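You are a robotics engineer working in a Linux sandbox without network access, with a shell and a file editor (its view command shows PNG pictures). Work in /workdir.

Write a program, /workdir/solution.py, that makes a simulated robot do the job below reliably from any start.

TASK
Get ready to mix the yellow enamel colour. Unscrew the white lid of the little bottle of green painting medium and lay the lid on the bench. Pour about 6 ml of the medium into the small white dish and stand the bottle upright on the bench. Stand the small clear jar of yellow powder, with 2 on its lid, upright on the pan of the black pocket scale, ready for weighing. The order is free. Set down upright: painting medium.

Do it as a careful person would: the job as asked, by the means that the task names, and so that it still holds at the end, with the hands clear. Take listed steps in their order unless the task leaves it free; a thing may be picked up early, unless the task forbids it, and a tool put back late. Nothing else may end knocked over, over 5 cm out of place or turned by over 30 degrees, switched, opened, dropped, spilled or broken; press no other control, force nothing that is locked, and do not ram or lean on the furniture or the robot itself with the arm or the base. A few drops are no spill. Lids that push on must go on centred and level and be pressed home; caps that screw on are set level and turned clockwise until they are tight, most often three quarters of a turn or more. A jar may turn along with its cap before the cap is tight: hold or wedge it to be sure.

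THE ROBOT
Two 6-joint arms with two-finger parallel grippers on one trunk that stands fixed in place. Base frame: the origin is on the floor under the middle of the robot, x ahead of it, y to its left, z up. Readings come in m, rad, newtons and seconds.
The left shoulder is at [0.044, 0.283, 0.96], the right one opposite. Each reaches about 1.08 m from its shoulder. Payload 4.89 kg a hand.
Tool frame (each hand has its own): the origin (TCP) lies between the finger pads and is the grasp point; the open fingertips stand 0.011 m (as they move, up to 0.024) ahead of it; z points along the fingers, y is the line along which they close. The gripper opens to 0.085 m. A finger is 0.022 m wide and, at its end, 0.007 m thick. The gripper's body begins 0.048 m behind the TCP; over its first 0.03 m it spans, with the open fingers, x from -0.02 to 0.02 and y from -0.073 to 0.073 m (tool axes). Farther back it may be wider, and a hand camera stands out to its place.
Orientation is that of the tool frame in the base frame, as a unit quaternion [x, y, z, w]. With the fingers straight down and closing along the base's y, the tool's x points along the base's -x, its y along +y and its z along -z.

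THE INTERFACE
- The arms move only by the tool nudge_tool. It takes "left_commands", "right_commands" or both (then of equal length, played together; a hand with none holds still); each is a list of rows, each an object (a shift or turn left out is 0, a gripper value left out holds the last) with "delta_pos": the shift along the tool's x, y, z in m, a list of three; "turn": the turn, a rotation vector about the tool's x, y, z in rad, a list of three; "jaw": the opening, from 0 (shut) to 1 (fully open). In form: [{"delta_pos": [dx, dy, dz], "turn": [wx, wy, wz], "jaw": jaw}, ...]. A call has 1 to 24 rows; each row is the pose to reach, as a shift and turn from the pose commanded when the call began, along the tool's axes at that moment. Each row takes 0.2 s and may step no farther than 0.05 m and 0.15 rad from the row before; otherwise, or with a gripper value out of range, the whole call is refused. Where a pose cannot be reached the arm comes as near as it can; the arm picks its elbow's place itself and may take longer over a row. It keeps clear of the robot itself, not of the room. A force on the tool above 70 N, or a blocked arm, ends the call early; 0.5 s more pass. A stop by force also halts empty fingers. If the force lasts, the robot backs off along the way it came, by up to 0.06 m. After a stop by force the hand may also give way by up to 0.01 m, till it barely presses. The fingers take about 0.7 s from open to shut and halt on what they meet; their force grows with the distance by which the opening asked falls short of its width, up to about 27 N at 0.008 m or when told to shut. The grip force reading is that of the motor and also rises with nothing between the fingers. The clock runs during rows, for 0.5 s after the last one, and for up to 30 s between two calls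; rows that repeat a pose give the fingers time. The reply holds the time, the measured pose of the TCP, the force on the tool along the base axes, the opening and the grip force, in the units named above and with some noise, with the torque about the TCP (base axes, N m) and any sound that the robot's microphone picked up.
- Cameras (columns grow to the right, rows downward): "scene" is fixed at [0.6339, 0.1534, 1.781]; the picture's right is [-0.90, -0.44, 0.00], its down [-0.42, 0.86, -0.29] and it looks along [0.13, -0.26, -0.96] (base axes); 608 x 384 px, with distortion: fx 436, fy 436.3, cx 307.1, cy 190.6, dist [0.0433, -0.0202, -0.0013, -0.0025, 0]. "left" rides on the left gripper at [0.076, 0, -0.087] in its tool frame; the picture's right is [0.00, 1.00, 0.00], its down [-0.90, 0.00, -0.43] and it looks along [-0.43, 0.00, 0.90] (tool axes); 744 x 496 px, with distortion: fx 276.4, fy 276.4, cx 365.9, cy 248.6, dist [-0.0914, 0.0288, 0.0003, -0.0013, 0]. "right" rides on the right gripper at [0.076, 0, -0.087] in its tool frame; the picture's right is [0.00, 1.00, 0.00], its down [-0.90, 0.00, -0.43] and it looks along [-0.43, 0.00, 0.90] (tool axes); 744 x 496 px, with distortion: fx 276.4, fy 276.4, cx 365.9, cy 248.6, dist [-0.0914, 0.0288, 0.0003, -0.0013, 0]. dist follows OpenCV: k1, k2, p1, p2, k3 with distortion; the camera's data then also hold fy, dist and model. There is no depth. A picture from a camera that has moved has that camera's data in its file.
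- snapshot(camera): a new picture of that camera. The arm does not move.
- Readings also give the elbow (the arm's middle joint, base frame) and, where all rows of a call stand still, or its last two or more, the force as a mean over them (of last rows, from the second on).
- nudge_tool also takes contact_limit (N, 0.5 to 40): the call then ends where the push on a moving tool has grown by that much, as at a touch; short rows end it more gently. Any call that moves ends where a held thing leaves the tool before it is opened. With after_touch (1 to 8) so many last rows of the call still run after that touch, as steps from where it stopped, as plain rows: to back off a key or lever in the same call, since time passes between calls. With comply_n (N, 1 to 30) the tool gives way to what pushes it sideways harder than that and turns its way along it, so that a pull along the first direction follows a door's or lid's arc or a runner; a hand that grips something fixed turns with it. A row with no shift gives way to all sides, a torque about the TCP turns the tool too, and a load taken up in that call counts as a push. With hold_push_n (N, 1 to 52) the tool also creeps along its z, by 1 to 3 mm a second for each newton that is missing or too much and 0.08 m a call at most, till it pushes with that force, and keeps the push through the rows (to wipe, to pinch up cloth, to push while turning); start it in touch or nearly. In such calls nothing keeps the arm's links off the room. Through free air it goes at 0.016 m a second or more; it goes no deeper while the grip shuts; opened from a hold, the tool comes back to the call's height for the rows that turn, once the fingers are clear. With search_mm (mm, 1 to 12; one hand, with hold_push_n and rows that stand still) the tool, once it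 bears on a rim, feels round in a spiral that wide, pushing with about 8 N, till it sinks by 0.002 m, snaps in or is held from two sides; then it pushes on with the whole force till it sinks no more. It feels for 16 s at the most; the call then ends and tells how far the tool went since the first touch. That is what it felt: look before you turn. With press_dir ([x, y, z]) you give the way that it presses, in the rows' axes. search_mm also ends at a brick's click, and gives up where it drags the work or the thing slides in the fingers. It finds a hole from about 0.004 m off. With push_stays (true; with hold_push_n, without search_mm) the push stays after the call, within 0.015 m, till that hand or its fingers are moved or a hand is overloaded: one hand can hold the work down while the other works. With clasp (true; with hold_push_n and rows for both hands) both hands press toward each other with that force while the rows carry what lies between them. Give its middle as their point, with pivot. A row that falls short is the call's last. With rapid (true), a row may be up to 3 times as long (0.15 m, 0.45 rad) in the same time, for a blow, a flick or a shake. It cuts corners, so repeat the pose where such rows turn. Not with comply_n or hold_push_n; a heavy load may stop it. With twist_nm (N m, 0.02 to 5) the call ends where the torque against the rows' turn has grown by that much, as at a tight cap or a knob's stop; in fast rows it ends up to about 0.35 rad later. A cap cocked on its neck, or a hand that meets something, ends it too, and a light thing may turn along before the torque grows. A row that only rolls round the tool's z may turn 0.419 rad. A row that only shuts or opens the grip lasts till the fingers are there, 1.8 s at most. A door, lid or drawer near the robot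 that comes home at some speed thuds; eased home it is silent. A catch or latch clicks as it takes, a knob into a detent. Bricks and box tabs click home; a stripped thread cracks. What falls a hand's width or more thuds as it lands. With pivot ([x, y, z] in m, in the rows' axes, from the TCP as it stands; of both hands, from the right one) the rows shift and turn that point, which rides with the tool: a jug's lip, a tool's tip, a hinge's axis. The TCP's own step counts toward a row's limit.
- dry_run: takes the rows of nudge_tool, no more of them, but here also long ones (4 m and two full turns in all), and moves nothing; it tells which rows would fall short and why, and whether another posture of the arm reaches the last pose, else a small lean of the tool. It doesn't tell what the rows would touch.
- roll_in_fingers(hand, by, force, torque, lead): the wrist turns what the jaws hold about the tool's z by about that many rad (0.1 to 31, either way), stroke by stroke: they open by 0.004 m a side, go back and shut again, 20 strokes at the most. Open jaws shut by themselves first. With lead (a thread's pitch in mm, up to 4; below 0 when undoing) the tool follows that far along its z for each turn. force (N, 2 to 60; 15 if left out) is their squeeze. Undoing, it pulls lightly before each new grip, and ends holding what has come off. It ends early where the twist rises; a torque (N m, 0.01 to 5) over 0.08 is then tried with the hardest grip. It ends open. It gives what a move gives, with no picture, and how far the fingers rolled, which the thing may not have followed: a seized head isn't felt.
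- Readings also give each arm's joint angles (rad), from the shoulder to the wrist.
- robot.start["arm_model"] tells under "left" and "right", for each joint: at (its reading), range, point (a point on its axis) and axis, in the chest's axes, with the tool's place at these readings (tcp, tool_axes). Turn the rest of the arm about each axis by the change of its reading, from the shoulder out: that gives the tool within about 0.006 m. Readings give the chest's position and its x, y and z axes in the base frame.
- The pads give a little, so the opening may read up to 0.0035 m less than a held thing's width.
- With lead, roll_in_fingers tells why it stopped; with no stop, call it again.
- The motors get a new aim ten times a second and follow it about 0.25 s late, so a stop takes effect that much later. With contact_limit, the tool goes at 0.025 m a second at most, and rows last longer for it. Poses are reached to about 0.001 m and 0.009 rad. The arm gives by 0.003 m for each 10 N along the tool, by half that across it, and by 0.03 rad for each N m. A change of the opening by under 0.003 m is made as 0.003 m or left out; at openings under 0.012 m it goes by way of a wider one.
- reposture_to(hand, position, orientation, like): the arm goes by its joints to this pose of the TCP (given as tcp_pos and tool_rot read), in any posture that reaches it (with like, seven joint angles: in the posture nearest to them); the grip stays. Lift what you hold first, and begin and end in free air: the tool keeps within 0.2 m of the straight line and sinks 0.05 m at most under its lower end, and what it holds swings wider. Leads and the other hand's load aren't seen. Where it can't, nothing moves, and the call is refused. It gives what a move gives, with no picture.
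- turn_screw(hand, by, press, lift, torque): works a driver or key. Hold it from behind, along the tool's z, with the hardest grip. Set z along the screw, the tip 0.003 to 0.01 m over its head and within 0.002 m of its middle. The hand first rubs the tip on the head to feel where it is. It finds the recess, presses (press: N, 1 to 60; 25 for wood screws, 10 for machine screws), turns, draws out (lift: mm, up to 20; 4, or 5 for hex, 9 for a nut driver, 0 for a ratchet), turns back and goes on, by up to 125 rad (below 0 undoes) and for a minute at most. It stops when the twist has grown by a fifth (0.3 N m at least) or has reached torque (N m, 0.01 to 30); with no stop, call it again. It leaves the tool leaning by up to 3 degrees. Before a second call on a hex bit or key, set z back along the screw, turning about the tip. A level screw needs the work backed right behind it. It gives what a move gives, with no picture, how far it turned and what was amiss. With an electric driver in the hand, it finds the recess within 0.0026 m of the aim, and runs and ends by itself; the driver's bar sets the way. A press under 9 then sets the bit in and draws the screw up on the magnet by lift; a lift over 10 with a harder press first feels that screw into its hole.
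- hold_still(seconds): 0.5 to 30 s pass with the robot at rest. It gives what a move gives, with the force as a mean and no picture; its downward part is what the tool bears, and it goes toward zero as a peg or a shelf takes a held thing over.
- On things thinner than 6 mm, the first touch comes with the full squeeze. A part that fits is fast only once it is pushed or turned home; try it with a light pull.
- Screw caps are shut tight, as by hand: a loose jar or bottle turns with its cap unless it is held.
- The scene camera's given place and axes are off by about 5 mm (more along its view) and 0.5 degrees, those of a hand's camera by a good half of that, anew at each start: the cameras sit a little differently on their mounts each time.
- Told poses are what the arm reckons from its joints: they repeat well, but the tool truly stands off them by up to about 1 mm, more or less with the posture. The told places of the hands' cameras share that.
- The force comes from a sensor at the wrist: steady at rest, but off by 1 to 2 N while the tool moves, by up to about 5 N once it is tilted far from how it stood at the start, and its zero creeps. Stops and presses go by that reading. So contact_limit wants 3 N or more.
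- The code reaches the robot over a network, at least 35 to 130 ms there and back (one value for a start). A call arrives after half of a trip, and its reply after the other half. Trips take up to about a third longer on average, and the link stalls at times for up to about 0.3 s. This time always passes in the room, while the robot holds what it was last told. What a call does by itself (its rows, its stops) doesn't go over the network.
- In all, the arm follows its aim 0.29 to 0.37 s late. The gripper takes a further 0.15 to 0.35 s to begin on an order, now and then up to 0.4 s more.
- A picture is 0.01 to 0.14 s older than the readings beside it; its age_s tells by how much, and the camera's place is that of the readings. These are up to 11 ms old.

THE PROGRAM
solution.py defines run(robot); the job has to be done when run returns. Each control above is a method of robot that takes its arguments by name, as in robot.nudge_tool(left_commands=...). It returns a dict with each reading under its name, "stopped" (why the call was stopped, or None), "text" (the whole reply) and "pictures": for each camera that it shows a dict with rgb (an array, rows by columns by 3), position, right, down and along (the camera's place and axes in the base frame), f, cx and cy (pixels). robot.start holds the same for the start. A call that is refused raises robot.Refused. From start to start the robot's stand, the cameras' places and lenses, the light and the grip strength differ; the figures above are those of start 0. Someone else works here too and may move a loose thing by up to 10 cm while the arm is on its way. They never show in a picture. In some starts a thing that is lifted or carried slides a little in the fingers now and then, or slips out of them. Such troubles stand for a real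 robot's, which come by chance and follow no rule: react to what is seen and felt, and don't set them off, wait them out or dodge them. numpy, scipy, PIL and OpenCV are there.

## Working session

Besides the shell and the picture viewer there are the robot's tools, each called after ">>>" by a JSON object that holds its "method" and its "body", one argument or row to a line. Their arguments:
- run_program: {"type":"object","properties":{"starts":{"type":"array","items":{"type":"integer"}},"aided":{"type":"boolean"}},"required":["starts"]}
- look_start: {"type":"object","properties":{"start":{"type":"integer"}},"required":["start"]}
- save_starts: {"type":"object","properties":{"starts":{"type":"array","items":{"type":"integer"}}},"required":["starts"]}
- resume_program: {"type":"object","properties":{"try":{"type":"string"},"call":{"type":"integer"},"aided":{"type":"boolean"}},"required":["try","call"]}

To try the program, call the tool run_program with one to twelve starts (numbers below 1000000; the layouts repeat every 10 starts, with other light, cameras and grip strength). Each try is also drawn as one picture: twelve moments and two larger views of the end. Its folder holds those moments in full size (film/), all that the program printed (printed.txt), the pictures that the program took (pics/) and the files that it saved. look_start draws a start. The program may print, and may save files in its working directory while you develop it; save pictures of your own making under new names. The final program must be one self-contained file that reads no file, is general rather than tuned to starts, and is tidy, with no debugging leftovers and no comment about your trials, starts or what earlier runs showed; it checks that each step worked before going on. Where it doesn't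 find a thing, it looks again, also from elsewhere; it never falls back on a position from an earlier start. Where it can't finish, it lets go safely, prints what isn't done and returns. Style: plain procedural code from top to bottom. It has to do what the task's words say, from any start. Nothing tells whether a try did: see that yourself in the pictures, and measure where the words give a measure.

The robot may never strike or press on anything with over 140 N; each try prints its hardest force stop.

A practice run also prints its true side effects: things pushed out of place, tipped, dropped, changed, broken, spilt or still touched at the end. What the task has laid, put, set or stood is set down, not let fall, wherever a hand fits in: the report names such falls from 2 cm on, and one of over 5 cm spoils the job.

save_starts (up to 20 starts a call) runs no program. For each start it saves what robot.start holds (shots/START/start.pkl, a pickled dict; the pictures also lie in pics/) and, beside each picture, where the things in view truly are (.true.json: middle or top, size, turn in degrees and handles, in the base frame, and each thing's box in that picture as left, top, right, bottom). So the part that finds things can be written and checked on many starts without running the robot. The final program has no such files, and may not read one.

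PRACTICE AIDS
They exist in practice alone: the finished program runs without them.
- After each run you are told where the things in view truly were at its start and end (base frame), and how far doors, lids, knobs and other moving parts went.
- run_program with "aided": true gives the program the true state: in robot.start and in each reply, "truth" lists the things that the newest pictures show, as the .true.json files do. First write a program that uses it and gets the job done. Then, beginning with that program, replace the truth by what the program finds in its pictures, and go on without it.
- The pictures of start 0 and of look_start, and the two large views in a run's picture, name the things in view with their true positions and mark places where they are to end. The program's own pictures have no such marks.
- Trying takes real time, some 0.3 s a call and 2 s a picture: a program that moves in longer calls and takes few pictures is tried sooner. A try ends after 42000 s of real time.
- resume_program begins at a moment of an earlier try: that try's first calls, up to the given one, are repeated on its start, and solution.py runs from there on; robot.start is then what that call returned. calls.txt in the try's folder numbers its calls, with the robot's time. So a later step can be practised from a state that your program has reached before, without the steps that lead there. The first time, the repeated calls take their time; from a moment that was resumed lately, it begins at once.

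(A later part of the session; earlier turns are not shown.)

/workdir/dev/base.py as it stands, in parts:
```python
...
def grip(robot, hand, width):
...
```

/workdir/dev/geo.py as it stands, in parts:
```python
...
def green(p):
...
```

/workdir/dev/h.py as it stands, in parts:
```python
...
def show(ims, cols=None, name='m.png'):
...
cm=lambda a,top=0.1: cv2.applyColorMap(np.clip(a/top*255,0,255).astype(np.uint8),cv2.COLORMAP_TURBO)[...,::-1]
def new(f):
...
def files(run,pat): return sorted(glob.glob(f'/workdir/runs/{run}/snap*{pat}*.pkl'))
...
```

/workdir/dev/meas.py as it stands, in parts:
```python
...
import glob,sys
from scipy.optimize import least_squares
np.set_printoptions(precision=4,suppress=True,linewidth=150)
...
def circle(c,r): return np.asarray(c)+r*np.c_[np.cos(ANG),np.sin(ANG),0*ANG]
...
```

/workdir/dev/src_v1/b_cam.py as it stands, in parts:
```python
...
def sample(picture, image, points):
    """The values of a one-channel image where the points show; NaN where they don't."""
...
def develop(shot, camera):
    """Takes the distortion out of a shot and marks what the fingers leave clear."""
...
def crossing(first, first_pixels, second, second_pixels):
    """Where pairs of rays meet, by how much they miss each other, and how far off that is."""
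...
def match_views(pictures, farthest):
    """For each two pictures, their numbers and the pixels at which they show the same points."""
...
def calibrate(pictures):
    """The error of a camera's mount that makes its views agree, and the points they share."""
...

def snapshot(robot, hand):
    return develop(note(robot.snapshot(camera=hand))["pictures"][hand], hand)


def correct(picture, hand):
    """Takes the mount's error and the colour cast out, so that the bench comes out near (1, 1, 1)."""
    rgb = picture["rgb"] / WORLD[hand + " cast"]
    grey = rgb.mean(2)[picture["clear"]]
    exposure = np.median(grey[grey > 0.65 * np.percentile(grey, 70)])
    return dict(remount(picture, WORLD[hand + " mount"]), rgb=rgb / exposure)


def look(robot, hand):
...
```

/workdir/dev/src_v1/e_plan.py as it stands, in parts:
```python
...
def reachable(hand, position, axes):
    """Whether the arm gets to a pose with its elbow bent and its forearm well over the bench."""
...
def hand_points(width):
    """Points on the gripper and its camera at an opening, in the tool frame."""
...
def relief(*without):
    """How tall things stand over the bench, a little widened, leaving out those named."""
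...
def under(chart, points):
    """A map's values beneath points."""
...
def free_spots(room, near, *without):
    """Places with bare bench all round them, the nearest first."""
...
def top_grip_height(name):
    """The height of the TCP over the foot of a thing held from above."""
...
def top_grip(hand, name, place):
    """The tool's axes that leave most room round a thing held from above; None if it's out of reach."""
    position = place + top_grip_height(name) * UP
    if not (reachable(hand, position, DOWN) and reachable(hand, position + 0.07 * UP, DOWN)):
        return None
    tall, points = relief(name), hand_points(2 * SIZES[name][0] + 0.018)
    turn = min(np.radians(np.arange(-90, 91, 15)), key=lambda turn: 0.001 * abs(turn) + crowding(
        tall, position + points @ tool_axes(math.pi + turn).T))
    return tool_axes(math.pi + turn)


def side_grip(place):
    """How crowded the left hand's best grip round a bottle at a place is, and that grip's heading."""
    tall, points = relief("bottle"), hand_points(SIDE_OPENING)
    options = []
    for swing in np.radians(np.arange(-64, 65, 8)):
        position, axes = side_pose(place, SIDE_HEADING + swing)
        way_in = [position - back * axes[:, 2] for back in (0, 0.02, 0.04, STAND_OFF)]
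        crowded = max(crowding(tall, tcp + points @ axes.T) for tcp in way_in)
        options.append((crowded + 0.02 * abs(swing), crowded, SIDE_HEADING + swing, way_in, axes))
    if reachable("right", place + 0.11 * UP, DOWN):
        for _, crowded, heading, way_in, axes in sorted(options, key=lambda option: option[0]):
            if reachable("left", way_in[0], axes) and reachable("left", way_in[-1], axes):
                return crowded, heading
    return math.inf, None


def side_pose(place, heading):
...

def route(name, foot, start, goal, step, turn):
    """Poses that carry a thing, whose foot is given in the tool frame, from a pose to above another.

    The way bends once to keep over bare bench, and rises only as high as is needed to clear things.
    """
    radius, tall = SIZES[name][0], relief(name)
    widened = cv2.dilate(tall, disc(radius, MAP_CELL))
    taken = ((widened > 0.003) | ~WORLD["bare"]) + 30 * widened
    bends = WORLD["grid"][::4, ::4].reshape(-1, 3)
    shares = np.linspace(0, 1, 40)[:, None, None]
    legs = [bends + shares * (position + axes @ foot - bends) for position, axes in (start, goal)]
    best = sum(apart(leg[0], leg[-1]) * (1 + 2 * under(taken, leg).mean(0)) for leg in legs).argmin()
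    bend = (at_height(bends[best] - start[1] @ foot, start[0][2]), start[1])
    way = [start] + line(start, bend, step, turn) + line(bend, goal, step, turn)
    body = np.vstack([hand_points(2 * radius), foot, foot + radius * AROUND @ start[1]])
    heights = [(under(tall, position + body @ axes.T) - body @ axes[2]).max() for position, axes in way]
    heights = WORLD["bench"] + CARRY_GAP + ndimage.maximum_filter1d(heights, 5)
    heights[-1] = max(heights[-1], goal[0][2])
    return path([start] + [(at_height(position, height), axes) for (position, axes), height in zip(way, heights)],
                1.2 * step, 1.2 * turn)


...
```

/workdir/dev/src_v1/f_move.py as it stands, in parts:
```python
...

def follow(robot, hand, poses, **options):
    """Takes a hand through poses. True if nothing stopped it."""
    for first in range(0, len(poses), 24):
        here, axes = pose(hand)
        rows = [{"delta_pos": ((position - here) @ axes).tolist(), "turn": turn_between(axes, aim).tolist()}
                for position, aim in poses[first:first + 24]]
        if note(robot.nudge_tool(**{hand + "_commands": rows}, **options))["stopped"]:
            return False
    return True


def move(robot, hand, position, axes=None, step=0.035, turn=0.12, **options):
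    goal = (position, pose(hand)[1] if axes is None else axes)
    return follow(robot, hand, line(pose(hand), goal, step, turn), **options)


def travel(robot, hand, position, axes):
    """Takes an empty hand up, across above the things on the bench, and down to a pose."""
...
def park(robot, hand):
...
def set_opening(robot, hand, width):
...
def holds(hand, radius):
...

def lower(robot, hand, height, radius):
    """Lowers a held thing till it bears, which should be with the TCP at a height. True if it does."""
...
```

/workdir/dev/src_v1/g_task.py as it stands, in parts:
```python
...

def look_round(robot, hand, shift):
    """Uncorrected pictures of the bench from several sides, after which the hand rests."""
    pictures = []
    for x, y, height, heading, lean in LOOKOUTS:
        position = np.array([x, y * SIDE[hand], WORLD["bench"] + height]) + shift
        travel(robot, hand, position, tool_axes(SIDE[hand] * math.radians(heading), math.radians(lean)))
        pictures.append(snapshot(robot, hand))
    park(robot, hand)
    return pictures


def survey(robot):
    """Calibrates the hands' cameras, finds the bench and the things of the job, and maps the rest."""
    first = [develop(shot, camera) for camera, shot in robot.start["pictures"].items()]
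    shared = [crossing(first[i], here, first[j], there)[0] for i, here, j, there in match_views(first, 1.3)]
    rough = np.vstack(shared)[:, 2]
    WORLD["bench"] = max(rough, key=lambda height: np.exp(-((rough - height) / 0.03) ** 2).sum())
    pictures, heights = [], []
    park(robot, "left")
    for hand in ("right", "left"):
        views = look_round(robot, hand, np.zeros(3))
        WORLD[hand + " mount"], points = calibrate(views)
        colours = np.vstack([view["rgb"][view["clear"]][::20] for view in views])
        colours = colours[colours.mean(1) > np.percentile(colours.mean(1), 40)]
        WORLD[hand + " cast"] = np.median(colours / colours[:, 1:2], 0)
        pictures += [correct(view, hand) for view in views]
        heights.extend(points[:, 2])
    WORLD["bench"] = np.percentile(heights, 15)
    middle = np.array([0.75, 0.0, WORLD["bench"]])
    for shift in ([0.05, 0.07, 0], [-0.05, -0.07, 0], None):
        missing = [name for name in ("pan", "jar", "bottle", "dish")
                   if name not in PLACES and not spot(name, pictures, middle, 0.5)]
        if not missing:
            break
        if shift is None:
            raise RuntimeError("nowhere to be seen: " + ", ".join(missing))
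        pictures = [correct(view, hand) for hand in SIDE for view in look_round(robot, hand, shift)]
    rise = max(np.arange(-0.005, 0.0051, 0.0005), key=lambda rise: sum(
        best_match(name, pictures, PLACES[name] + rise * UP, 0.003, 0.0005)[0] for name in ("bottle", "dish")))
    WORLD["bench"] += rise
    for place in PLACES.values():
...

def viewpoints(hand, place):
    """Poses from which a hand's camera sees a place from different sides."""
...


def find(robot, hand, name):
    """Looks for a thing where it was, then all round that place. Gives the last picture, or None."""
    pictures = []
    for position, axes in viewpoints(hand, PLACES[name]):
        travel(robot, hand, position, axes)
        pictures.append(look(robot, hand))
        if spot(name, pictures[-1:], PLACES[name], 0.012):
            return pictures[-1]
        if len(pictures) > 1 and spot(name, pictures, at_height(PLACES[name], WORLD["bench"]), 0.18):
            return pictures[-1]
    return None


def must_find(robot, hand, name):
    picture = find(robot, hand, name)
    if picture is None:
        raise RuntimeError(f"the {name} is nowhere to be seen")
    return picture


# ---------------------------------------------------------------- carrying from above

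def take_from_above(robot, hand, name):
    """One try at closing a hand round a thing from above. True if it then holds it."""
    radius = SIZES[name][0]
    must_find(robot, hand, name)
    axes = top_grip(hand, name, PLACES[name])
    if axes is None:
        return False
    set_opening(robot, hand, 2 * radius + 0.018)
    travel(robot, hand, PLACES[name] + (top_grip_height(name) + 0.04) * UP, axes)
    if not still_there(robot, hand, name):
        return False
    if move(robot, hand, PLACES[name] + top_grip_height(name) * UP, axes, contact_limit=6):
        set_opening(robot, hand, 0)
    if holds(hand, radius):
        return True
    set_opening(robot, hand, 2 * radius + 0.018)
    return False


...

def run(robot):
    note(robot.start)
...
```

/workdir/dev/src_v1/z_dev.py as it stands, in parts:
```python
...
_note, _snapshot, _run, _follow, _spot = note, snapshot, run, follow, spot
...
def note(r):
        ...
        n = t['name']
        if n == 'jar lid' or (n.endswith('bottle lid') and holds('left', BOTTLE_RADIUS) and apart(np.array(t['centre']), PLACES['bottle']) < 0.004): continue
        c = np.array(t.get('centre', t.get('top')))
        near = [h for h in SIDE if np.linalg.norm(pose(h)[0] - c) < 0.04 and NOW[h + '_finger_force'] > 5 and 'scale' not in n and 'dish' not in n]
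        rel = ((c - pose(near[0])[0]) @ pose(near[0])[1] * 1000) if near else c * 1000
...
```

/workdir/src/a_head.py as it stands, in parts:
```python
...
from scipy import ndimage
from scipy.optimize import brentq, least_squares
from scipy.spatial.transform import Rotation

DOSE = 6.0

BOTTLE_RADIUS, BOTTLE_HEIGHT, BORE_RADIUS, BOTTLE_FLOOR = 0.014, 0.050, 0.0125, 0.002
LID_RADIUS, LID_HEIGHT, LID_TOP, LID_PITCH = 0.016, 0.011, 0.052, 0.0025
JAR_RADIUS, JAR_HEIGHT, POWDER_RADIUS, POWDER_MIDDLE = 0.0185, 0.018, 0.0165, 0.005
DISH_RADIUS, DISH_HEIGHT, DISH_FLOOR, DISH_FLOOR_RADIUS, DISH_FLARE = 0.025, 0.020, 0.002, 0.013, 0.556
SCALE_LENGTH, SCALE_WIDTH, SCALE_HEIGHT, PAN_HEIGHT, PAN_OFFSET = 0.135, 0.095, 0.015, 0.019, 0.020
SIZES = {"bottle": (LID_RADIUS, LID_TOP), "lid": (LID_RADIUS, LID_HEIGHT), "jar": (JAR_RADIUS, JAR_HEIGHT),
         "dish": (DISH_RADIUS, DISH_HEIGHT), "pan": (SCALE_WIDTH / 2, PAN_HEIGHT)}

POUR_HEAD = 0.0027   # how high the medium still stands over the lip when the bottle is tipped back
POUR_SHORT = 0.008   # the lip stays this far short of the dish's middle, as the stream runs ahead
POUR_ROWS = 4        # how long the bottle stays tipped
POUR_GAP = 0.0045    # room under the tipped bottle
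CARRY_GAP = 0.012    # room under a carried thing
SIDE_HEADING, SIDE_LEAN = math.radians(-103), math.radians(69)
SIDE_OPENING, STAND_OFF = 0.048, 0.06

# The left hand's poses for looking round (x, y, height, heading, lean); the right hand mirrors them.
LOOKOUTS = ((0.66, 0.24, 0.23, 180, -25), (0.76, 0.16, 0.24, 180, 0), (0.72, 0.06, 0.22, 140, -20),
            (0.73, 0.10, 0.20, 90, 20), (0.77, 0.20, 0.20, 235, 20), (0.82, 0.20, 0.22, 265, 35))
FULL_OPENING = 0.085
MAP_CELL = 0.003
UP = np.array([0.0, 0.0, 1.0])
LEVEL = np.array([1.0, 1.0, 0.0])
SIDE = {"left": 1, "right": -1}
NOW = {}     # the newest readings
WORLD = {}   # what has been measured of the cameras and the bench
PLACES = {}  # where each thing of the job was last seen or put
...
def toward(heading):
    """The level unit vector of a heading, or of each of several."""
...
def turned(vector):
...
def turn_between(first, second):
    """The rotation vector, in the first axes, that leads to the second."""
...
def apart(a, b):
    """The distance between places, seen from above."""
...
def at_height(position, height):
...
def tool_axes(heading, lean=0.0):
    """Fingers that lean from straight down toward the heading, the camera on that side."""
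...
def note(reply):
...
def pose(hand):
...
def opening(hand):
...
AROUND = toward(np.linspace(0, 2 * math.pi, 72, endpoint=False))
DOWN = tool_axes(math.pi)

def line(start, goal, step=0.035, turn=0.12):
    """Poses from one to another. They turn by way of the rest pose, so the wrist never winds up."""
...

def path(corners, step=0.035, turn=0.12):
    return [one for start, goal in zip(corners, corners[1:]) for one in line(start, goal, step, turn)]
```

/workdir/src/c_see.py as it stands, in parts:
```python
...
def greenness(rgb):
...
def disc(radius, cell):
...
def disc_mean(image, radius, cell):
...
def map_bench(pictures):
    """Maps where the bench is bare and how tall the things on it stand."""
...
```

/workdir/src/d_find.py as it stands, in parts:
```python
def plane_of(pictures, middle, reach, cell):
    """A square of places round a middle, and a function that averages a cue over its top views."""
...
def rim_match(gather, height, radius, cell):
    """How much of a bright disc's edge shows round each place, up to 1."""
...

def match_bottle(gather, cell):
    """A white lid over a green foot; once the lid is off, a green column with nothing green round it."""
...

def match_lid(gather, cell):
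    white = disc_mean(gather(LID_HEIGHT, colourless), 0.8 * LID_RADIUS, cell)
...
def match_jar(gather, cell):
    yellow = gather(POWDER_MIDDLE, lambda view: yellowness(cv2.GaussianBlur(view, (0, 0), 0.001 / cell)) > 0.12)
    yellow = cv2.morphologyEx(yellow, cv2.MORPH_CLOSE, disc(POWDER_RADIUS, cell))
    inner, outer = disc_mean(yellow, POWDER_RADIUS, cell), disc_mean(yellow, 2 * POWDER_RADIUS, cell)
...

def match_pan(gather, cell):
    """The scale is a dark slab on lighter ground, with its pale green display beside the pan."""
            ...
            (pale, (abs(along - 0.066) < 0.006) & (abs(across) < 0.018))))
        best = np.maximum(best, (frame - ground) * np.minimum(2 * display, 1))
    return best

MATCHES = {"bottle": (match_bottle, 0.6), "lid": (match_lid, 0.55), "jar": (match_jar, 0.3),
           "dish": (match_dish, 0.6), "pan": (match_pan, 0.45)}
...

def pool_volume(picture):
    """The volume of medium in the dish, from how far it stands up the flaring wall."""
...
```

```bash
cd /workdir; cat > dev/ed.py <<'E'
def sub(f, old, new):
    s=open('/workdir/src/'+f).read(); assert s.count(old)==1,(f,old,s.count(old)); open('/workdir/src/'+f,'w').write(s.replace(old,new))
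def cut(f, start, end, new):
    s=open('/workdir/src/'+f).read(); i=s.index(start); j=s.index(end,i) if end else len(s); open('/workdir/src/'+f,'w').write(s[:i]+new+s[j:])
E
python3 - <<'E'
exec(open('/workdir/dev/ed.py').read())
sub('a_head.py','from scipy.spatial','from scipy.sparse import coo_matrix, csgraph\nfrom scipy.spatial')
sub('a_head.py','DOSE = 6.0\n','DOSE, DOSE_SLACK = 6.0, 0.9\n')
cut('a_head.py','SIZES =','POUR_HEAD','''SIZES = {"bottle": (LID_RADIUS, LID_TOP), "open bottle": (BOTTLE_RADIUS, BOTTLE_HEIGHT),
         "lid": (LID_RADIUS, LID_HEIGHT), "jar": (JAR_RADIUS, JAR_HEIGHT),
         "dish": (DISH_RADIUS, DISH_HEIGHT), "pan": (SCALE_WIDTH / 2, PAN_HEIGHT)}
ML_PER_METRE = 1e6 * math.pi * BORE_RADIUS ** 2

''')
cut('a_head.py','def line(','def path(','''def between(first, last, share):
    """Axes on the way from the first to the last. They turn by way of the rest pose, so the wrist never winds up."""
    return DOWN @ turned((1 - share) * turn_between(DOWN, first) + share * turn_between(DOWN, last))


def line(start, goal, step=0.035, turn=0.12):
    """Poses from one to another, without the first."""
    swing = np.linalg.norm(turn_between(DOWN, goal[1]) - turn_between(DOWN, start[1]))
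    count = math.ceil(max(np.linalg.norm(goal[0] - start[0]) / step, swing / turn, 1))
    return [(start[0] + share * (goal[0] - start[0]), between(start[1], goal[1], share))
            for share in np.arange(1, count + 1) / count]


''')
cut('d_find.py','def match_bottle','def match_lid','''def green(view):
    return greenness(view) > 0.15


def match_bottle(gather, cell):
    medium = disc_mean(gather(0.005, green), BORE_RADIUS, cell)
    white = disc_mean(gather(LID_TOP, colourless), 0.8 * LID_RADIUS, cell)
    return rim_match(gather, LID_TOP, LID_RADIUS, cell) * (medium > 0.15) * (white > 0.7)


def blob_match(mask, radius, cell):
    """How well a mask fills a disc round each place and ends there, up to 1."""
    return 2 * disc_mean(mask, radius, cell) - 4 * disc_mean(mask, 2 * radius, cell)


def match_open_bottle(gather, cell):
    return blob_match(gather(BOTTLE_FLOOR, green) * gather(WORLD["level"] - 0.002, green), BORE_RADIUS, cell)


''')
cut('d_find.py','    yellow = cv2.morphologyEx','def match_pan','''    return blob_match(cv2.morphologyEx(yellow, cv2.MORPH_CLOSE, disc(POWDER_RADIUS, cell)), POWDER_RADIUS, cell)


''')
sub('d_find.py','np.minimum(2 * display, 1)','np.clip(2 * display, 0.55, 1)')
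cut('d_find.py','MATCHES =','def pool_volume','''# How each thing is matched, the least score to believe, and the least where the thing was expected.
MATCHES = {"bottle": (match_bottle, 0.55, 0.5), "open bottle": (match_open_bottle, 0.4, 0.35),
           "lid": (match_lid, 0.55, 0.5), "jar": (match_jar, 0.3, 0.3),
           "dish": (match_dish, 0.6, 0.42), "pan": (match_pan, 0.45, 0.22)}


def best_match(name, pictures, middle, reach, cell):
    """The score and the place of the best match of a thing within reach of a middle."""
    places, gather = plane_of(pictures, middle, reach + 2.2 * SIZES[name][0], cell)
    possible = apart(places, middle) <= reach
    if name in ("open bottle", "lid"):
        possible &= apart(places, PLACES["dish"]) > DISH_RADIUS
    scores = np.where(possible, MATCHES[name][0](gather, cell), -1)
    return scores.max(), places.reshape(-1, 3)[scores.argmax()]


def spot(name, pictures, middle, reach):
    """Notes where a thing stands, if the pictures show it within reach of a middle."""
    score, place = best_match(name, pictures, middle, reach + 0.003, 0.002)
    if name != "pan":
        score, place = best_match(name, pictures, place, 0.005, 0.0005)
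    expected = name in PLACES and apart(place, PLACES[name]) < 0.01
    if score >= MATCHES[name][2 if expected else 1] and apart(place, middle) < reach:
        PLACES[name] = place
        return True
    return False


def still_there(name, picture):
    return spot(name, [picture], PLACES[name], 0.6 * SIZES[name][0])


def green_edge(picture, lines):
    """The index along a bundle of lines at which the medium's green ends; None if there's none."""
    excess = sample(picture, picture["rgb"][..., 1] - picture["rgb"][..., ::2].max(2), lines)
    profile = np.median(np.nan_to_num(excess).clip(0), 0)
    if profile.max() < 0.15:
        return None
    return ndimage.gaussian_filter1d(profile, 6, order=1).argmin()


def fill_level(picture, place):
    """The height of the medium in the open bottle, which is upright between the fingers; 0 if none shows."""
    away = place - picture["place"]
    far_wall = place + BORE_RADIUS * toward(math.atan2(away[1], away[0]) + np.linspace(-0.5, 0.5, 15))
    heights = np.arange(0, BOTTLE_HEIGHT, 0.0001)
    return heights[green_edge(dict(picture, clear=True), far_wall[:, None] + heights[:, None] * UP) or 0]


''')
cut('b_cam.py','def snapshot','def correct','''def snapshot(robot, hand):
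    note(robot.hold_still(seconds=0.5))
    return develop(note(robot.snapshot(camera=hand))["pictures"][hand], hand)


''')
sub('e_plan.py','''def side_grip(place):
    """How crowded the left hand's best grip round a bottle at a place is, and that grip's heading."""
    tall, points = relief("bottle"),''','''def side_grip(place):
    """How crowded the left hand's best grip round the bottle at a place is, and that grip's heading."""
    tall, points = relief("bottle", "open bottle"),''')
cut('e_plan.py','def route(',None,'''def cheapest_way(toll, start, goal, step):
    """Places a step apart on the way from one to another that pays least toll, both included."""
    cells = np.arange(toll.size).reshape(toll.shape)
    neighbours = ((cells[:-1], cells[1:], 1), (cells[:, :-1], cells[:, 1:], 1),
                  (cells[:-1, :-1], cells[1:, 1:], math.sqrt(2)), (cells[:-1, 1:], cells[1:, :-1], math.sqrt(2)))
    links = sum(coo_matrix((length * toll.take(a).ravel(), (a.ravel(), b.ravel())), (toll.size, toll.size))
                for a, b, length in neighbours)
    first, last = under(cells, np.array([start, goal]))
    _, onward = csgraph.dijkstra(links, directed=False, indices=last, return_predecessors=True)
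    way = [first]
    while way[-1] != last:
        way.append(onward[way[-1]])
    places = ndimage.gaussian_filter1d(WORLD["grid"].reshape(-1, 3)[way], 3, axis=0, mode="nearest")
    places = np.vstack([start, places, goal]) * LEVEL
    gone = np.concatenate([[0], np.cumsum(apart(places[1:], places[:-1]))])
    marks = np.linspace(0, gone[-1], math.ceil(gone[-1] / step) + 2)
    return np.column_stack([np.interp(marks, gone, column) for column in places.T])


def route(name, foot, start, goal, step, turn):
    """Poses that carry a thing, whose foot is given in the tool frame, from a pose to above another.

    The way keeps over bare bench where it can, and rises only as high as is needed to clear things.
    """
    radius, tall, bare = SIZES[name][0], relief(name), WORLD["bare"]
    toll = 1 + 2 * ~bare + 300 * tall + 100 * ~bare.any(1)[:, None]
    places = cheapest_way(cv2.blur(cv2.dilate(toll, disc(radius, MAP_CELL)), (7, 7)),
                          start[0] + start[1] @ foot, goal[0] + goal[1] @ foot, step)
    turns = [between(start[1], goal[1], share) for share in np.linspace(0, 1, len(places))]
    underside = foot + (np.vstack([radius * AROUND, radius / 2 * AROUND]) - CARRY_GAP / 2 * UP) @ goal[1]
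    body = np.vstack([hand_points(2 * radius), underside])
    heights = [(under(tall, place + (body - foot) @ axes.T) - body @ axes[2]).max()
               for place, axes in zip(places, turns)]
    heights = WORLD["bench"] + CARRY_GAP / 2 + ndimage.maximum_filter1d(heights, 5)
    heights[-1] = max(heights[-1], goal[0][2])
    way = [(at_height(place - axes @ foot, height), axes) for place, axes, height in zip(places, turns, heights)]
    return path([start, way[0]] + way, 1.2 * step, turn)


def tilt_for(level, head):
    """The tilt at which medium that fills the upright bottle to a level stands by a head over the lip."""
    across = np.linspace(-BORE_RADIUS, BORE_RADIUS, 101)
    chords = np.sqrt(np.maximum(BORE_RADIUS ** 2 - across ** 2, 0))
    tilts = np.radians(np.arange(0, 86, 0.5))
    surfaces = BOTTLE_HEIGHT + head / np.cos(tilts) - (BORE_RADIUS - across[:, None]) * np.tan(tilts)
    levels = np.average(surfaces.clip(BOTTLE_FLOOR, BOTTLE_HEIGHT), axis=0, weights=chords)
    return np.interp(-level, -levels, tilts)


def pour_poses(tall, grip, heading, spin, ready, tilts):
    """The left hand's poses that tilt the bottle toward a heading, and the height of its lip in each.

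    The grip is the bottle's foot in the tool frame, and the tool's axes when the bottle is upright.
    The hand points by the spin to one side of the heading. Up to the ready tilt the bottle leans
    over from beside the dish; from there on its lip stays low over the dish.
    """
    foot, upright = grip
    upright = turned((heading + spin - math.atan2(upright[1, 2], upright[0, 2])) * UP) @ upright
    lip = BOTTLE_HEIGHT * UP + BOTTLE_RADIUS * toward(heading)
    wall = BOTTLE_RADIUS * AROUND[::2, None] + np.linspace(0, BOTTLE_HEIGHT, 51)[:, None] * UP
    body = np.vstack([wall.reshape(-1, 3), (hand_points(2 * BOTTLE_RADIUS) - foot) @ upright.T]) - lip
    poses, heights = [], []
    for tilt in tilts:
        short = POUR_SHORT + BOTTLE_HEIGHT * max(math.sin(ready) - math.sin(tilt), 0)
        aim = PLACES["dish"] - short * toward(heading)
        tip = turned(tilt * np.cross(UP, toward(heading)))
        points = aim + body @ tip.T
        tops = np.where(apart(points, PLACES["dish"]) < DISH_RADIUS + 0.0035, DISH_HEIGHT, POUR_GAP)
        heights.append((WORLD["bench"] + np.maximum(under(tall, points), tops) + POUR_GAP - points[:, 2]).max())
        poses.append((aim - tip @ (upright @ foot + lip), tip @ upright))
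    heights = np.maximum.accumulate(heights[::-1])[::-1]
    return [(position + height * UP, axes) for (position, axes), height in zip(poses, heights)], heights


def plan_pour(tall, grip, ready, steepest):
    """Of the pours within reach, the heading and the spin of that with the lowest lip."""
    own = math.atan2(grip[1][1, 2], grip[1][0, 2])
    options = []
    for swing, spin in itertools.product(np.radians(np.arange(-70, 71, 10)), np.radians(np.arange(-48, 49, 6))):
        poses, heights = pour_poses(tall, grip, own + swing, spin, ready, [0, ready, steepest])
        options.append((heights @ [0.1, 0.3, 0.6] + 0.002 * abs(swing) + 0.006 * abs(spin), own + swing, spin, poses))
    for _, heading, spin, poses in sorted(options, key=lambda option: option[0]):
        if all(reachable("left", *one) for one in poses[::-1]):
            return heading, spin
    raise RuntimeError("the dish is out of reach")


''')
sub('a_head.py','import brentq, least_squares','import least_squares')
cut('f_move.py','def follow','def move','''def follow(robot, hand, poses, **options):
    """Takes a hand through poses. True if nothing stopped it and it got there."""
    for first in range(0, len(poses), 24):
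        here, axes = pose(hand)
        batch = poses[first:first + 24]
        rows = [{"delta_pos": ((position - here) @ axes).tolist(), "turn": turn_between(axes, aim).tolist()}
                for position, aim in batch]
        stopped = note(robot.nudge_tool(**{hand + "_commands": rows}, **options))["stopped"]
        if stopped or np.linalg.norm(pose(hand)[0] - batch[-1][0]) > 0.012:
            return False
    return True


''')
sub('f_move.py','def lower(','''def withdraw(robot, hand, width):
    """Opens a hand and draws it back along its fingers."""
    set_opening(robot, hand, width)
    position, axes = pose(hand)
    move(robot, hand, position - STAND_OFF * axes[:, 2], step=0.015)


def lower(''')
cut('g_task.py','def look_round','def viewpoints','''def look_round(robot, hand, shift):
    """Uncorrected pictures of the bench from several sides, after which the hand rests."""
    pictures = []
    for x, y, height, heading, lean in LOOKOUTS:
        position = np.array([x, y * SIDE[hand], WORLD["bench"] + height]) + shift
        axes = tool_axes(SIDE[hand] * math.radians(heading), math.radians(lean))
        if reachable(hand, position, axes):
            travel(robot, hand, position, axes)
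            pictures.append(snapshot(robot, hand))
    park(robot, hand)
    return pictures


def calibrate_hands(robot):
    """Finds the errors of the hands' cameras and, roughly, the bench. Gives the pictures taken."""
    first = [develop(shot, camera) for camera, shot in robot.start["pictures"].items()]
    shared = [crossing(first[i], here, first[j], there)[0] for i, here, j, there in match_views(first, 1.3)]
    rough = np.vstack(shared)[:, 2]
    WORLD["bench"] = max(rough, key=lambda height: np.exp(-((rough - height) / 0.03) ** 2).sum())
    pictures, heights = [], []
    park(robot, "left")
    for hand in ("right", "left"):
        views = look_round(robot, hand, np.zeros(3))
        WORLD[hand + " mount"], points = calibrate(views)
        colours = np.vstack([view["rgb"][view["clear"]][::20] for view in views])
        colours = colours[colours.mean(1) > np.percentile(colours.mean(1), 40)]
        WORLD[hand + " cast"] = np.median(colours / colours[:, 1:2], 0)
        pictures += [correct(view, hand) for view in views]
        heights.extend(points[:, 2])
    WORLD["bench"] = np.percentile(heights, 15)
    return pictures


def survey(robot):
    """Finds the bench and the things of the job, and maps the rest."""
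    pictures = calibrate_hands(robot)
    middle = np.array([0.75, 0.0, WORLD["bench"]])
    # The views agree best on the round rims when the bench is taken at its true height.
    rims = {name: best_match(name, pictures, middle, 0.5, 0.002)[1] for name in ("bottle", "dish")}
    middle[2] += max(np.arange(-0.006, 0.0061, 0.0005), key=lambda rise: sum(
        best_match(name, pictures, place + rise * UP, 0.004, 0.0005)[0] for name, place in rims.items()))
    WORLD["bench"] = middle[2]
    WORLD["grid"] = np.dstack(np.meshgrid(np.arange(0.42, 1.08, MAP_CELL), np.arange(-0.54, 0.54, MAP_CELL),
                                          [WORLD["bench"]], indexing="ij"))
    missing = [name for name in ("pan", "jar", "bottle", "dish") if not spot(name, pictures, middle, 0.5)]
    for shift in ([0.03, 0.04, 0], [-0.04, -0.04, 0]):
        if missing:
            rounds = [[correct(view, hand) for view in look_round(robot, hand, shift)] for hand in SIDE]
            missing = [name for name in missing if not any(spot(name, views, middle, 0.5) for views in rounds)]
            pictures = rounds[0] + rounds[1]
    if missing:
        raise RuntimeError("nowhere to be seen: " + ", ".join(missing))
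    map_bench(pictures)


''')
cut('g_task.py','def find(',None,'''def find(robot, hand, name):
    """Looks for a thing where it was, then all round that place from one side after another."""
    pictures = []
    for position, axes in viewpoints(hand, PLACES[name]):
        travel(robot, hand, position, axes)
        pictures.append(look(robot, hand))
        if still_there(name, pictures[-1]):
            return
        if len(pictures) > 1 and spot(name, pictures[-3:], at_height(PLACES[name], WORLD["bench"]), 0.18):
            return
    raise RuntimeError(f"the {name} is nowhere to be seen")


# ---------------------------------------------------------------- carrying from above

def take_from_above(robot, hand, name):
    """One try at closing a hand round a thing from above. True if it then holds it."""
    radius = SIZES[name][0]
    find(robot, hand, name)
    axes = top_grip(hand, name, PLACES[name])
    if axes is None:
        return False
    set_opening(robot, hand, 2 * radius + TOP_PLAY)
    travel(robot, hand, PLACES[name] + (top_grip_height(name) + 0.04) * UP, axes)
    if not still_there(name, look(robot, hand)):
        return False
    position = PLACES[name] + top_grip_height(name) * UP
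    if follow(robot, hand, path([pose(hand), (position + 0.025 * UP, axes), (position, axes)]), contact_limit=6):
        set_opening(robot, hand, 0)
    if holds(hand, radius):
        return True
    withdraw(robot, hand, 2 * radius + TOP_PLAY)
    return False


def carry_over(robot, hand, name, goal):
    """Carries a thing held from above to just over a place. True if it gets there."""
    foot, axes = top_grip_height(name) * UP, top_grip(hand, name, goal)
    if axes is None:
        raise RuntimeError(f"the place for the {name} is out of reach")
    return holds(hand, SIZES[name][0]) and follow(robot, hand, route(name, foot, pose(hand), (goal + foot, axes),
                                                                     0.015, 0.1))


def set_down(robot, hand, name, goal):
    """Lowers a thing held from above and lets go. True if it was still held when it came to bear at the goal."""
    radius = SIZES[name][0]
    arrived = apart(pose(hand)[0], goal) < 0.02
    PLACES[name] = at_height(pose(hand)[0], goal[2] if arrived else WORLD["bench"])
    borne = holds(hand, radius) and lower(robot, hand, PLACES[name][2] + top_grip_height(name), radius)
    if not holds(hand, radius):
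        move(robot, hand, pose(hand)[0] + 0.03 * UP)
    withdraw(robot, hand, 2 * radius + TOP_PLAY)
    return arrived and borne


def shift_thing(robot, hand, name, places):
    """One try at moving a thing to the first of some places."""
    goal = next(places, None)
    if goal is None:
        raise RuntimeError(f"there is no room for the {name}")
    if take_from_above(robot, hand, name):
        carry_over(robot, hand, name, goal)
        set_down(robot, hand, name, goal)


# ---------------------------------------------------------------- the jar

def jar_onto_pan(robot):
    """Stands the jar on the pan, handing it over by way of the bench where one arm can't do both."""
    near, far = ("left", "right") if PLACES["pan"][1] > 0 else ("right", "left")
    for _ in range(10):
        if top_grip(near, "jar", PLACES["jar"]) is None:
            park(robot, near)
            shift_thing(robot, far, "jar", (place for place in free_spots(0.03, PLACES["jar"] * [1, 0, 1], "jar")
                                            if all(top_grip(hand, "jar", place) is not None for hand in SIDE)))
            continue
        park(robot, far)
        find(robot, near, "pan")
        if not take_from_above(robot, near, "jar"):
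            continue
        if carry_over(robot, near, "jar", PLACES["pan"] + PAN_HEIGHT * UP):
            if not still_there("pan", look(robot, near)):
                find(robot, near, "pan")
            if np.linalg.norm(pose(near)[0] - PLACES["pan"]) > 0.1 or apart(pose(near)[0], PLACES["pan"]) > 0.01:
                carry_over(robot, near, "jar", PLACES["pan"] + PAN_HEIGHT * UP)
        if set_down(robot, near, "jar", PLACES["pan"] + PAN_HEIGHT * UP):
            find(robot, near, "pan")
            find(robot, near, "jar")
            if apart(PLACES["jar"], PLACES["pan"]) < 0.018:
                park(robot, near)
                return
    raise RuntimeError("the jar could not be brought there")


# ---------------------------------------------------------------- the bottle and its lid

def take_bottle(robot, name):
    """Closes the left hand round the bottle from the side, first moving it where it stands hemmed in."""
    park(robot, "right")
    for _ in range(8):
        find(robot, "left", name)
        crowded, heading = side_grip(PLACES[name])
        if crowded > 0.15:
            shift_thing(robot, "left", name, (place for place in free_spots(0.025, PLACES[name], name)[:600:3]
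                                              if side_grip(place)[0] < 0.05
                                              and top_grip("left", name, place) is not None))
            continue
        position, axes = side_pose(PLACES[name], heading)
        set_opening(robot, "left", SIDE_OPENING)
        travel(robot, "left", position - STAND_OFF * axes[:, 2], axes)
        if not still_there(name, look(robot, "left")):
            continue
        position, axes = side_pose(PLACES[name], heading)
        move(robot, "left", position - 0.045 * axes[:, 2], axes)
        if move(robot, "left", position, axes, contact_limit=6):
            set_opening(robot, "left", 0)
            if holds("left", BOTTLE_RADIUS):
                return heading
        withdraw(robot, "left", SIDE_OPENING)
    raise RuntimeError("the bottle could not be gripped")


def hover_over_bottle(robot, heading):
    """Brings the open right hand over the bottle from the side that the left hand leaves free."""
    set_opening(robot, "right", 2 * LID_RADIUS + TOP_PLAY)
    travel(robot, "right", PLACES["bottle"] + 0.11 * UP + 0.08 * toward(heading), tool_axes(heading))
    move(robot, "right", PLACES["bottle"] + 0.105 * UP)


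def unscrew(robot, heading):
    """Turns the lid off stroke by stroke with the right hand, till a light pull lifts it, and takes it aside."""
    steady = pose("left")
    over = PLACES["bottle"] + (LID_TOP + 0.013) * UP
    for stroke in range(30):
        move(robot, "right", over, tool_axes(heading - 0.5), step=0.01)
        set_opening(robot, "right", 0)
        if not (holds("right", LID_RADIUS) and holds("left", BOTTLE_RADIUS)):
            raise RuntimeError("the lid could not be gripped")
        over = over + LID_PITCH / (2 * math.pi) * (stroke < 10) * UP
        move(robot, "right", over, tool_axes(heading + 0.5))
        if stroke >= 4:
            free = move(robot, "right", over + 0.01 * UP, step=0.0007, contact_limit=5)
            if free or not holds("right", LID_RADIUS):
                move(robot, "right", over + 0.018 * UP)
                move(robot, "right", over + 0.018 * UP + 0.03 * toward(heading), step=0.015)
                return
        set_opening(robot, "right", 2 * LID_RADIUS + 0.008)
        if np.linalg.norm(pose("left")[0] - steady[0]) > 0.001:
            move(robot, "left", *steady)
    raise RuntimeError("the lid does not come off")


def open_bottle(robot):
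    """Unscrews the lid and lays it on the bench. The left hand keeps hold of the bottle."""
    heading = take_bottle(robot, "bottle")
    lane = PLACES["bottle"] + np.linspace(0, 1, 10)[:, None] * (PLACES["dish"] - PLACES["bottle"])
    aside = next((place for place in free_spots(0.026, PLACES["bottle"])
                  if (place - PLACES["bottle"]) @ toward(heading) > 0.08 and apart(lane, place).min() > 0.085
                  and top_grip("right", "lid", place) is not None), None)
    if aside is None:
        raise RuntimeError("there is no room for the lid")
    for _ in range(6):
        if "lid" not in PLACES:
            hover_over_bottle(robot, heading)
            unscrew(robot, heading)
        elif not take_from_above(robot, "right", "lid"):
            continue
        carry_over(robot, "right", "lid", aside)
        laid = set_down(robot, "right", "lid", aside)
        if not laid:
            hover_over_bottle(robot, heading)
            if still_there("bottle", look(robot, "right")):
                del PLACES["lid"]
                continue
        find(robot, "right", "lid")
        if laid or (PLACES["lid"] - PLACES["bottle"]) @ toward(heading) < 0.05:
            return
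    raise RuntimeError("the lid could not be laid down")


# ---------------------------------------------------------------- pouring

def carry_bottle(robot, foot, goal):
    """Carries the upright bottle to above a pose of the left hand. True if it gets there."""
    return holds("left", BOTTLE_RADIUS) and follow(robot, "left", route("open bottle", foot, pose("left"), goal,
                                                                        0.01, 0.06))


def tip_bottle(robot, tall, grip, heading, spin, ready, steepest):
    """Leans the bottle till the medium is at its lip, then tips it briskly, so that the stream doesn't dribble."""
    tilts = np.concatenate([np.linspace(0, ready, 11)[:-1], np.arange(ready, steepest, 0.43), [steepest]])
    poses, _ = pour_poses(tall, grip, heading, spin, ready, tilts)
    leaning, tipping = [pose("left")] + poses[1:11], poses[11:]
    righting, _ = pour_poses(tall, grip, heading, spin, ready, np.linspace(ready, steepest, 4))
    leant = follow(robot, "left", path(leaning, 0.01, 0.14))
    if leant:
        follow(robot, "left", tipping + tipping[-1:] * POUR_ROWS + righting[-2::-1], rapid=True)
    follow(robot, "left", path([pose("left")] + (leaning[::-1] if leant else leaning[:1]), 0.01, 0.14))
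    return leant


def pour_once(robot, wanted):
    """Pours down to a level, stands the bottle back and lets go. False if it slid too far in the hand to pour."""
    standing, upright = pose("left")
    home = PLACES["open bottle"]
    foot = (home - standing) @ upright
    shown = fill_level(look(robot, "left"), home)
    tall = relief("open bottle", "dish")
    ready, steepest = tilt_for(WORLD["level"] + 0.0005, 0), tilt_for(wanted, POUR_HEAD)
    heading, spin = plan_pour(tall, (foot, upright), ready, steepest)
    beside, _ = pour_poses(tall, (foot, upright), heading, spin, ready, [0, ready])
    poured = False
    if carry_bottle(robot, foot, beside[0]):
        picture = look(robot, "left")
        slid = max(shown - fill_level(picture, pose("left")[0] + pose("left")[1] @ foot), 0)
        foot = foot - min(slid, 0.025) * UP @ upright
        if slid < 0.01 and holds("left", BOTTLE_RADIUS) and still_there("dish", picture):
            poured = tip_bottle(robot, tall, (foot, upright), heading, spin, ready, steepest)
    if poured:
        WORLD["level"] = wanted
    carry_bottle(robot, foot, (home - upright @ foot, upright))
    if holds("left", BOTTLE_RADIUS):
        lower(robot, "left", (home - upright @ foot)[2], BOTTLE_RADIUS)
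    PLACES["open bottle"] = at_height(pose("left")[0] + pose("left")[1] @ foot, WORLD["bench"])
    withdraw(robot, "left", SIDE_OPENING)
    if not still_there("open bottle", look(robot, "left")):
        find(robot, "left", "open bottle")
    park(robot, "left")
    return poured


def measure_pool(robot):
    """The volume in the dish, as the median of what the right hand's camera shows from three sides."""
    find(robot, "right", "dish")
    volumes = []
    for position, axes in itertools.islice(viewpoints("right", PLACES["dish"]), 3):
        travel(robot, "right", position, axes)
        picture = look(robot, "right")
        still_there("dish", picture)
        volumes.append(pool_volume(picture))
    park(robot, "right")
    return float(np.median(volumes))


def pour_dose(robot):
    """Pours the dose by the level in the bottle, measures it in the dish and tops it up if it is short."""
    if "lid" not in PLACES:
        raise RuntimeError("the bottle is still shut")
    PLACES["open bottle"] = PLACES.pop("bottle")
    WORLD["level"] = 0.7 * BOTTLE_HEIGHT
    find(robot, "right", "dish")
    park(robot, "right")
    if not holds("left", BOTTLE_RADIUS):
        take_bottle(robot, "open bottle")
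    full = WORLD["level"] = fill_level(look(robot, "left"), PLACES["open bottle"])
    wanted = full - DOSE / ML_PER_METRE
    if wanted < 0:
        raise RuntimeError("too little medium shows in the bottle")
    for _ in range(6):
        poured = pour_once(robot, wanted)
        pool = measure_pool(robot)
        if pool > DOSE + 2 * DOSE_SLACK:
            break
        if pool > DOSE - DOSE_SLACK:
            return
        if poured:
            WORLD["level"] = full - pool / ML_PER_METRE
            wanted -= (DOSE - DOSE_SLACK - pool) / ML_PER_METRE
            if pool < DOSE / 3:
                break
        take_bottle(robot, "open bottle")
    raise RuntimeError(f"the dish holds about {pool:.1f} ml")


# ---------------------------------------------------------------- the job

def let_go(robot, hand):
    """Sets down whatever a hand holds and takes the hand clear."""
    position, axes = pose(hand)
    if NOW[hand + "_finger_force"] > 5 and opening(hand) > 0.005:
        if position[2] > WORLD["bench"] + 0.1:
            for place in free_spots(0.03, position)[:1]:
                travel(robot, hand, place + 0.1 * UP, axes)
        move(robot, hand, at_height(pose(hand)[0], WORLD["bench"] + 0.02), step=0.002, contact_limit=3)
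    if pose(hand)[0][2] < WORLD["bench"] + 0.1:
        withdraw(robot, hand, min(opening(hand) + TOP_PLAY, FULL_OPENING))
    park(robot, hand)


def attempt(robot, what, step, *details):
    """Runs a step, and says what is left undone if it fails."""
    try:
        step(robot, *details)
    except (RuntimeError, robot.Refused) as trouble:
        print(f"Not done: {what} ({trouble}).")
        return False
    return True


def run(robot):
    for store in (NOW, WORLD, PLACES):
        store.clear()
    note(robot.start)
    if not attempt(robot, "the whole job", survey):
        return
    for what, step in (("standing the jar of yellow powder on the scale", jar_onto_pan),
                       ("unscrewing the lid and laying it on the bench", open_bottle),
                       ("pouring the medium and standing the bottle on the bench", pour_dose)):
        if not attempt(robot, what, step):
            for hand in ("right", "left"):
                attempt(robot, f"taking the {hand} hand clear", let_go, hand)
''')
sub('a_head.py','SIDE_OPENING, STAND_OFF = 0.048, 0.06','SIDE_OPENING, STAND_OFF = 0.048, 0.06\nTOP_PLAY = 0.018     # how much wider than a thing the fingers open to take it from above')
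sub('e_plan.py','2 * SIZES[name][0] + 0.018','2 * SIZES[name][0] + TOP_PLAY')
cut('z_dev.py','def run(robot)',None,'''def _wrap(name, fmt):
    f = globals()[name]
    def g(*a, **k):
        r = f(*a, **k); print(NOW['t'], name, fmt(r, a)); return r
    globals()[name] = g
_POOL = []
_wrap('fill_level', lambda r, a: f'{r * 1000:.1f}')
_wrap('pool_volume', lambda r, a: (_POOL.append(round(float(r), 2)), f'{r:.2f}')[1])
_wrap('plan_pour', lambda r, a: (np.degrees(r).round(1), np.degrees(a[2:]).round(1)))
_wrap('attempt', lambda r, a: (_POOL.append(r), r)[1])
def run(robot):
    try:
        _run(robot)
    except Exception:
        print(traceback.format_exc()[-700:]); _POOL.append('CRASH')
    pickle.dump((WORLD, PLACES), open('world.pkl', 'wb'))
    print(' ' * 2000, 'END', NOW['t'], _POOL)
''')
sub('z_dev.py',"apart(np.array(t['centre']), PLACES['bottle']) < 0.004","apart(np.array(t['centre']), PLACES.get('bottle', UP)) < 0.004")
sub('z_dev.py',"and 'dish' not in n]","and 'dish' not in n][:1]")
E
dev/build.sh dev; cat > dev/v7.py <<'E'
exec(open('/workdir/dev/h.py').read())
ims=[]
for r in sys.argv[1:]:
    ps=[new(f) for f in files(r,'survey')[:12]]; new(files(r,'012')[0]); map_bench(ps)
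    t=relief(); im=cm(t).copy(); im[(~WORLD['bare'])&(t<0.003)]=(90,90,90); im=cv2.resize(im,None,fx=2,fy=2,interpolation=0)
    def draw(way,foot,col):
        hs=[]
        for q,a in way:
            c=q+a@foot; hs.append(round((c[2]-WORLD['bench'])*1000)); ij=((c-WORLD['grid'][0,0])/MAP_CELL*2).astype(int); cv2.circle(im,(int(ij[1]),int(ij[0])),1,col,-1)
        print(hs)
    foot=top_grip_height('jar')*UP; g=PLACES['pan']+PAN_HEIGHT*UP
    t0=time.time(); draw(route('jar',foot,(PLACES['jar']+foot,DOWN),(g+foot,DOWN),0.015,0.1),foot,(255,255,0)); print(time.time()-t0)
    PLACES['jar']=g
    cr,hd=side_grip(PLACES['bottle']); print(r,'side',cr,math.degrees(hd))
    PLACES['open bottle']=PLACES.pop('bottle'); q,a=side_pose(PLACES['open bottle'],hd); foot=(PLACES['open bottle']-q)@a
    tall=relief('open bottle','dish'); ready,st=tilt_for(0.0405,0),tilt_for(0.04-6/ML_PER_METRE,POUR_HEAD)
    t0=time.time(); h,sp=plan_pour(tall,(foot,a),ready,st); P,H=pour_poses(tall,(foot,a),h,sp,ready,[0,ready,st]); print(np.degrees([h,sp,ready,st]),H,time.time()-t0)
    draw(route('open bottle',foot,(q,a),P[0],0.01,0.06),foot,(255,255,255))
    print([[reachable(hand,np.array([x,y*SIDE[hand],0.8+z])+sh,tool_axes(SIDE[hand]*math.radians(hh),math.radians(l))) for x,y,z,hh,l in LOOKOUTS].count(True) for hand in SIDE for sh in ([0,0,-0.03],[0,0,0],[0,0,0.04],[0.03,0.04,0],[-0.04,-0.04,0])])
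    ims.append(im[60:400,60:560])
show(ims,2)
E
python3 dev/v7.py 014_start8 014_start10 014_start13 014_start15
```

```text
1178 ../solution.py
[12, 12, 12, 12, 12, 12, 14, 24, 34, 34, 34, 34, 34, 34, 34, 34, 34, 34, 34, 34, 24, 14, 14, 12, 12, 12, 12, 12, 12, 12, 12, 12, 12, 12, 23, 34, 34, 34, 34, 34, 34, 34, 34]
0.046785831451416016
014_start8 side 0.007946587191232868 -95.0
[-95.       0.      37.234   66.5802] [0.0623 0.0507 0.0332] 0.4595198631286621
[6, 12, 12, 14, 14, 14, 14, 14, 14, 14, 12, 12, 12, 12, 12, 14, 14, 14, 14]
[6, 6, 6, 6, 6, 6, 6, 6, 6, 6]
[12, 12, 12, 12, 12, 14, 24, 34, 34, 34, 34, 34, 34, 30, 30, 34, 34, 34, 34, 34, 24, 14, 12, 12, 12, 12, 12, 12, 12, 12, 12, 12, 12, 21, 30, 34, 34, 34, 34, 34, 34, 31]
0.04994487762451172
014_start10 side 0.003522622234144568 -95.0Traceback (most recent call last):
  File "/workdir/dev/v7.py", line 17, in <module>
    t0=time.time(); h,sp=plan_pour(tall,(foot,a),ready,st); P,H=pour_poses(tall,(foot,a),h,sp,ready,[0,ready,st]); print(np.degrees([h,sp,ready,st]),H,time.time()-t0)
                         ~~~~~~~~~^^^^^^^^^^^^^^^^^^^^^^^^
  File "/workdir/src/e_plan.py", line 205, in plan_pour
    raise RuntimeError("the dish is out of reach")
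RuntimeError: the dish is out of reach
```

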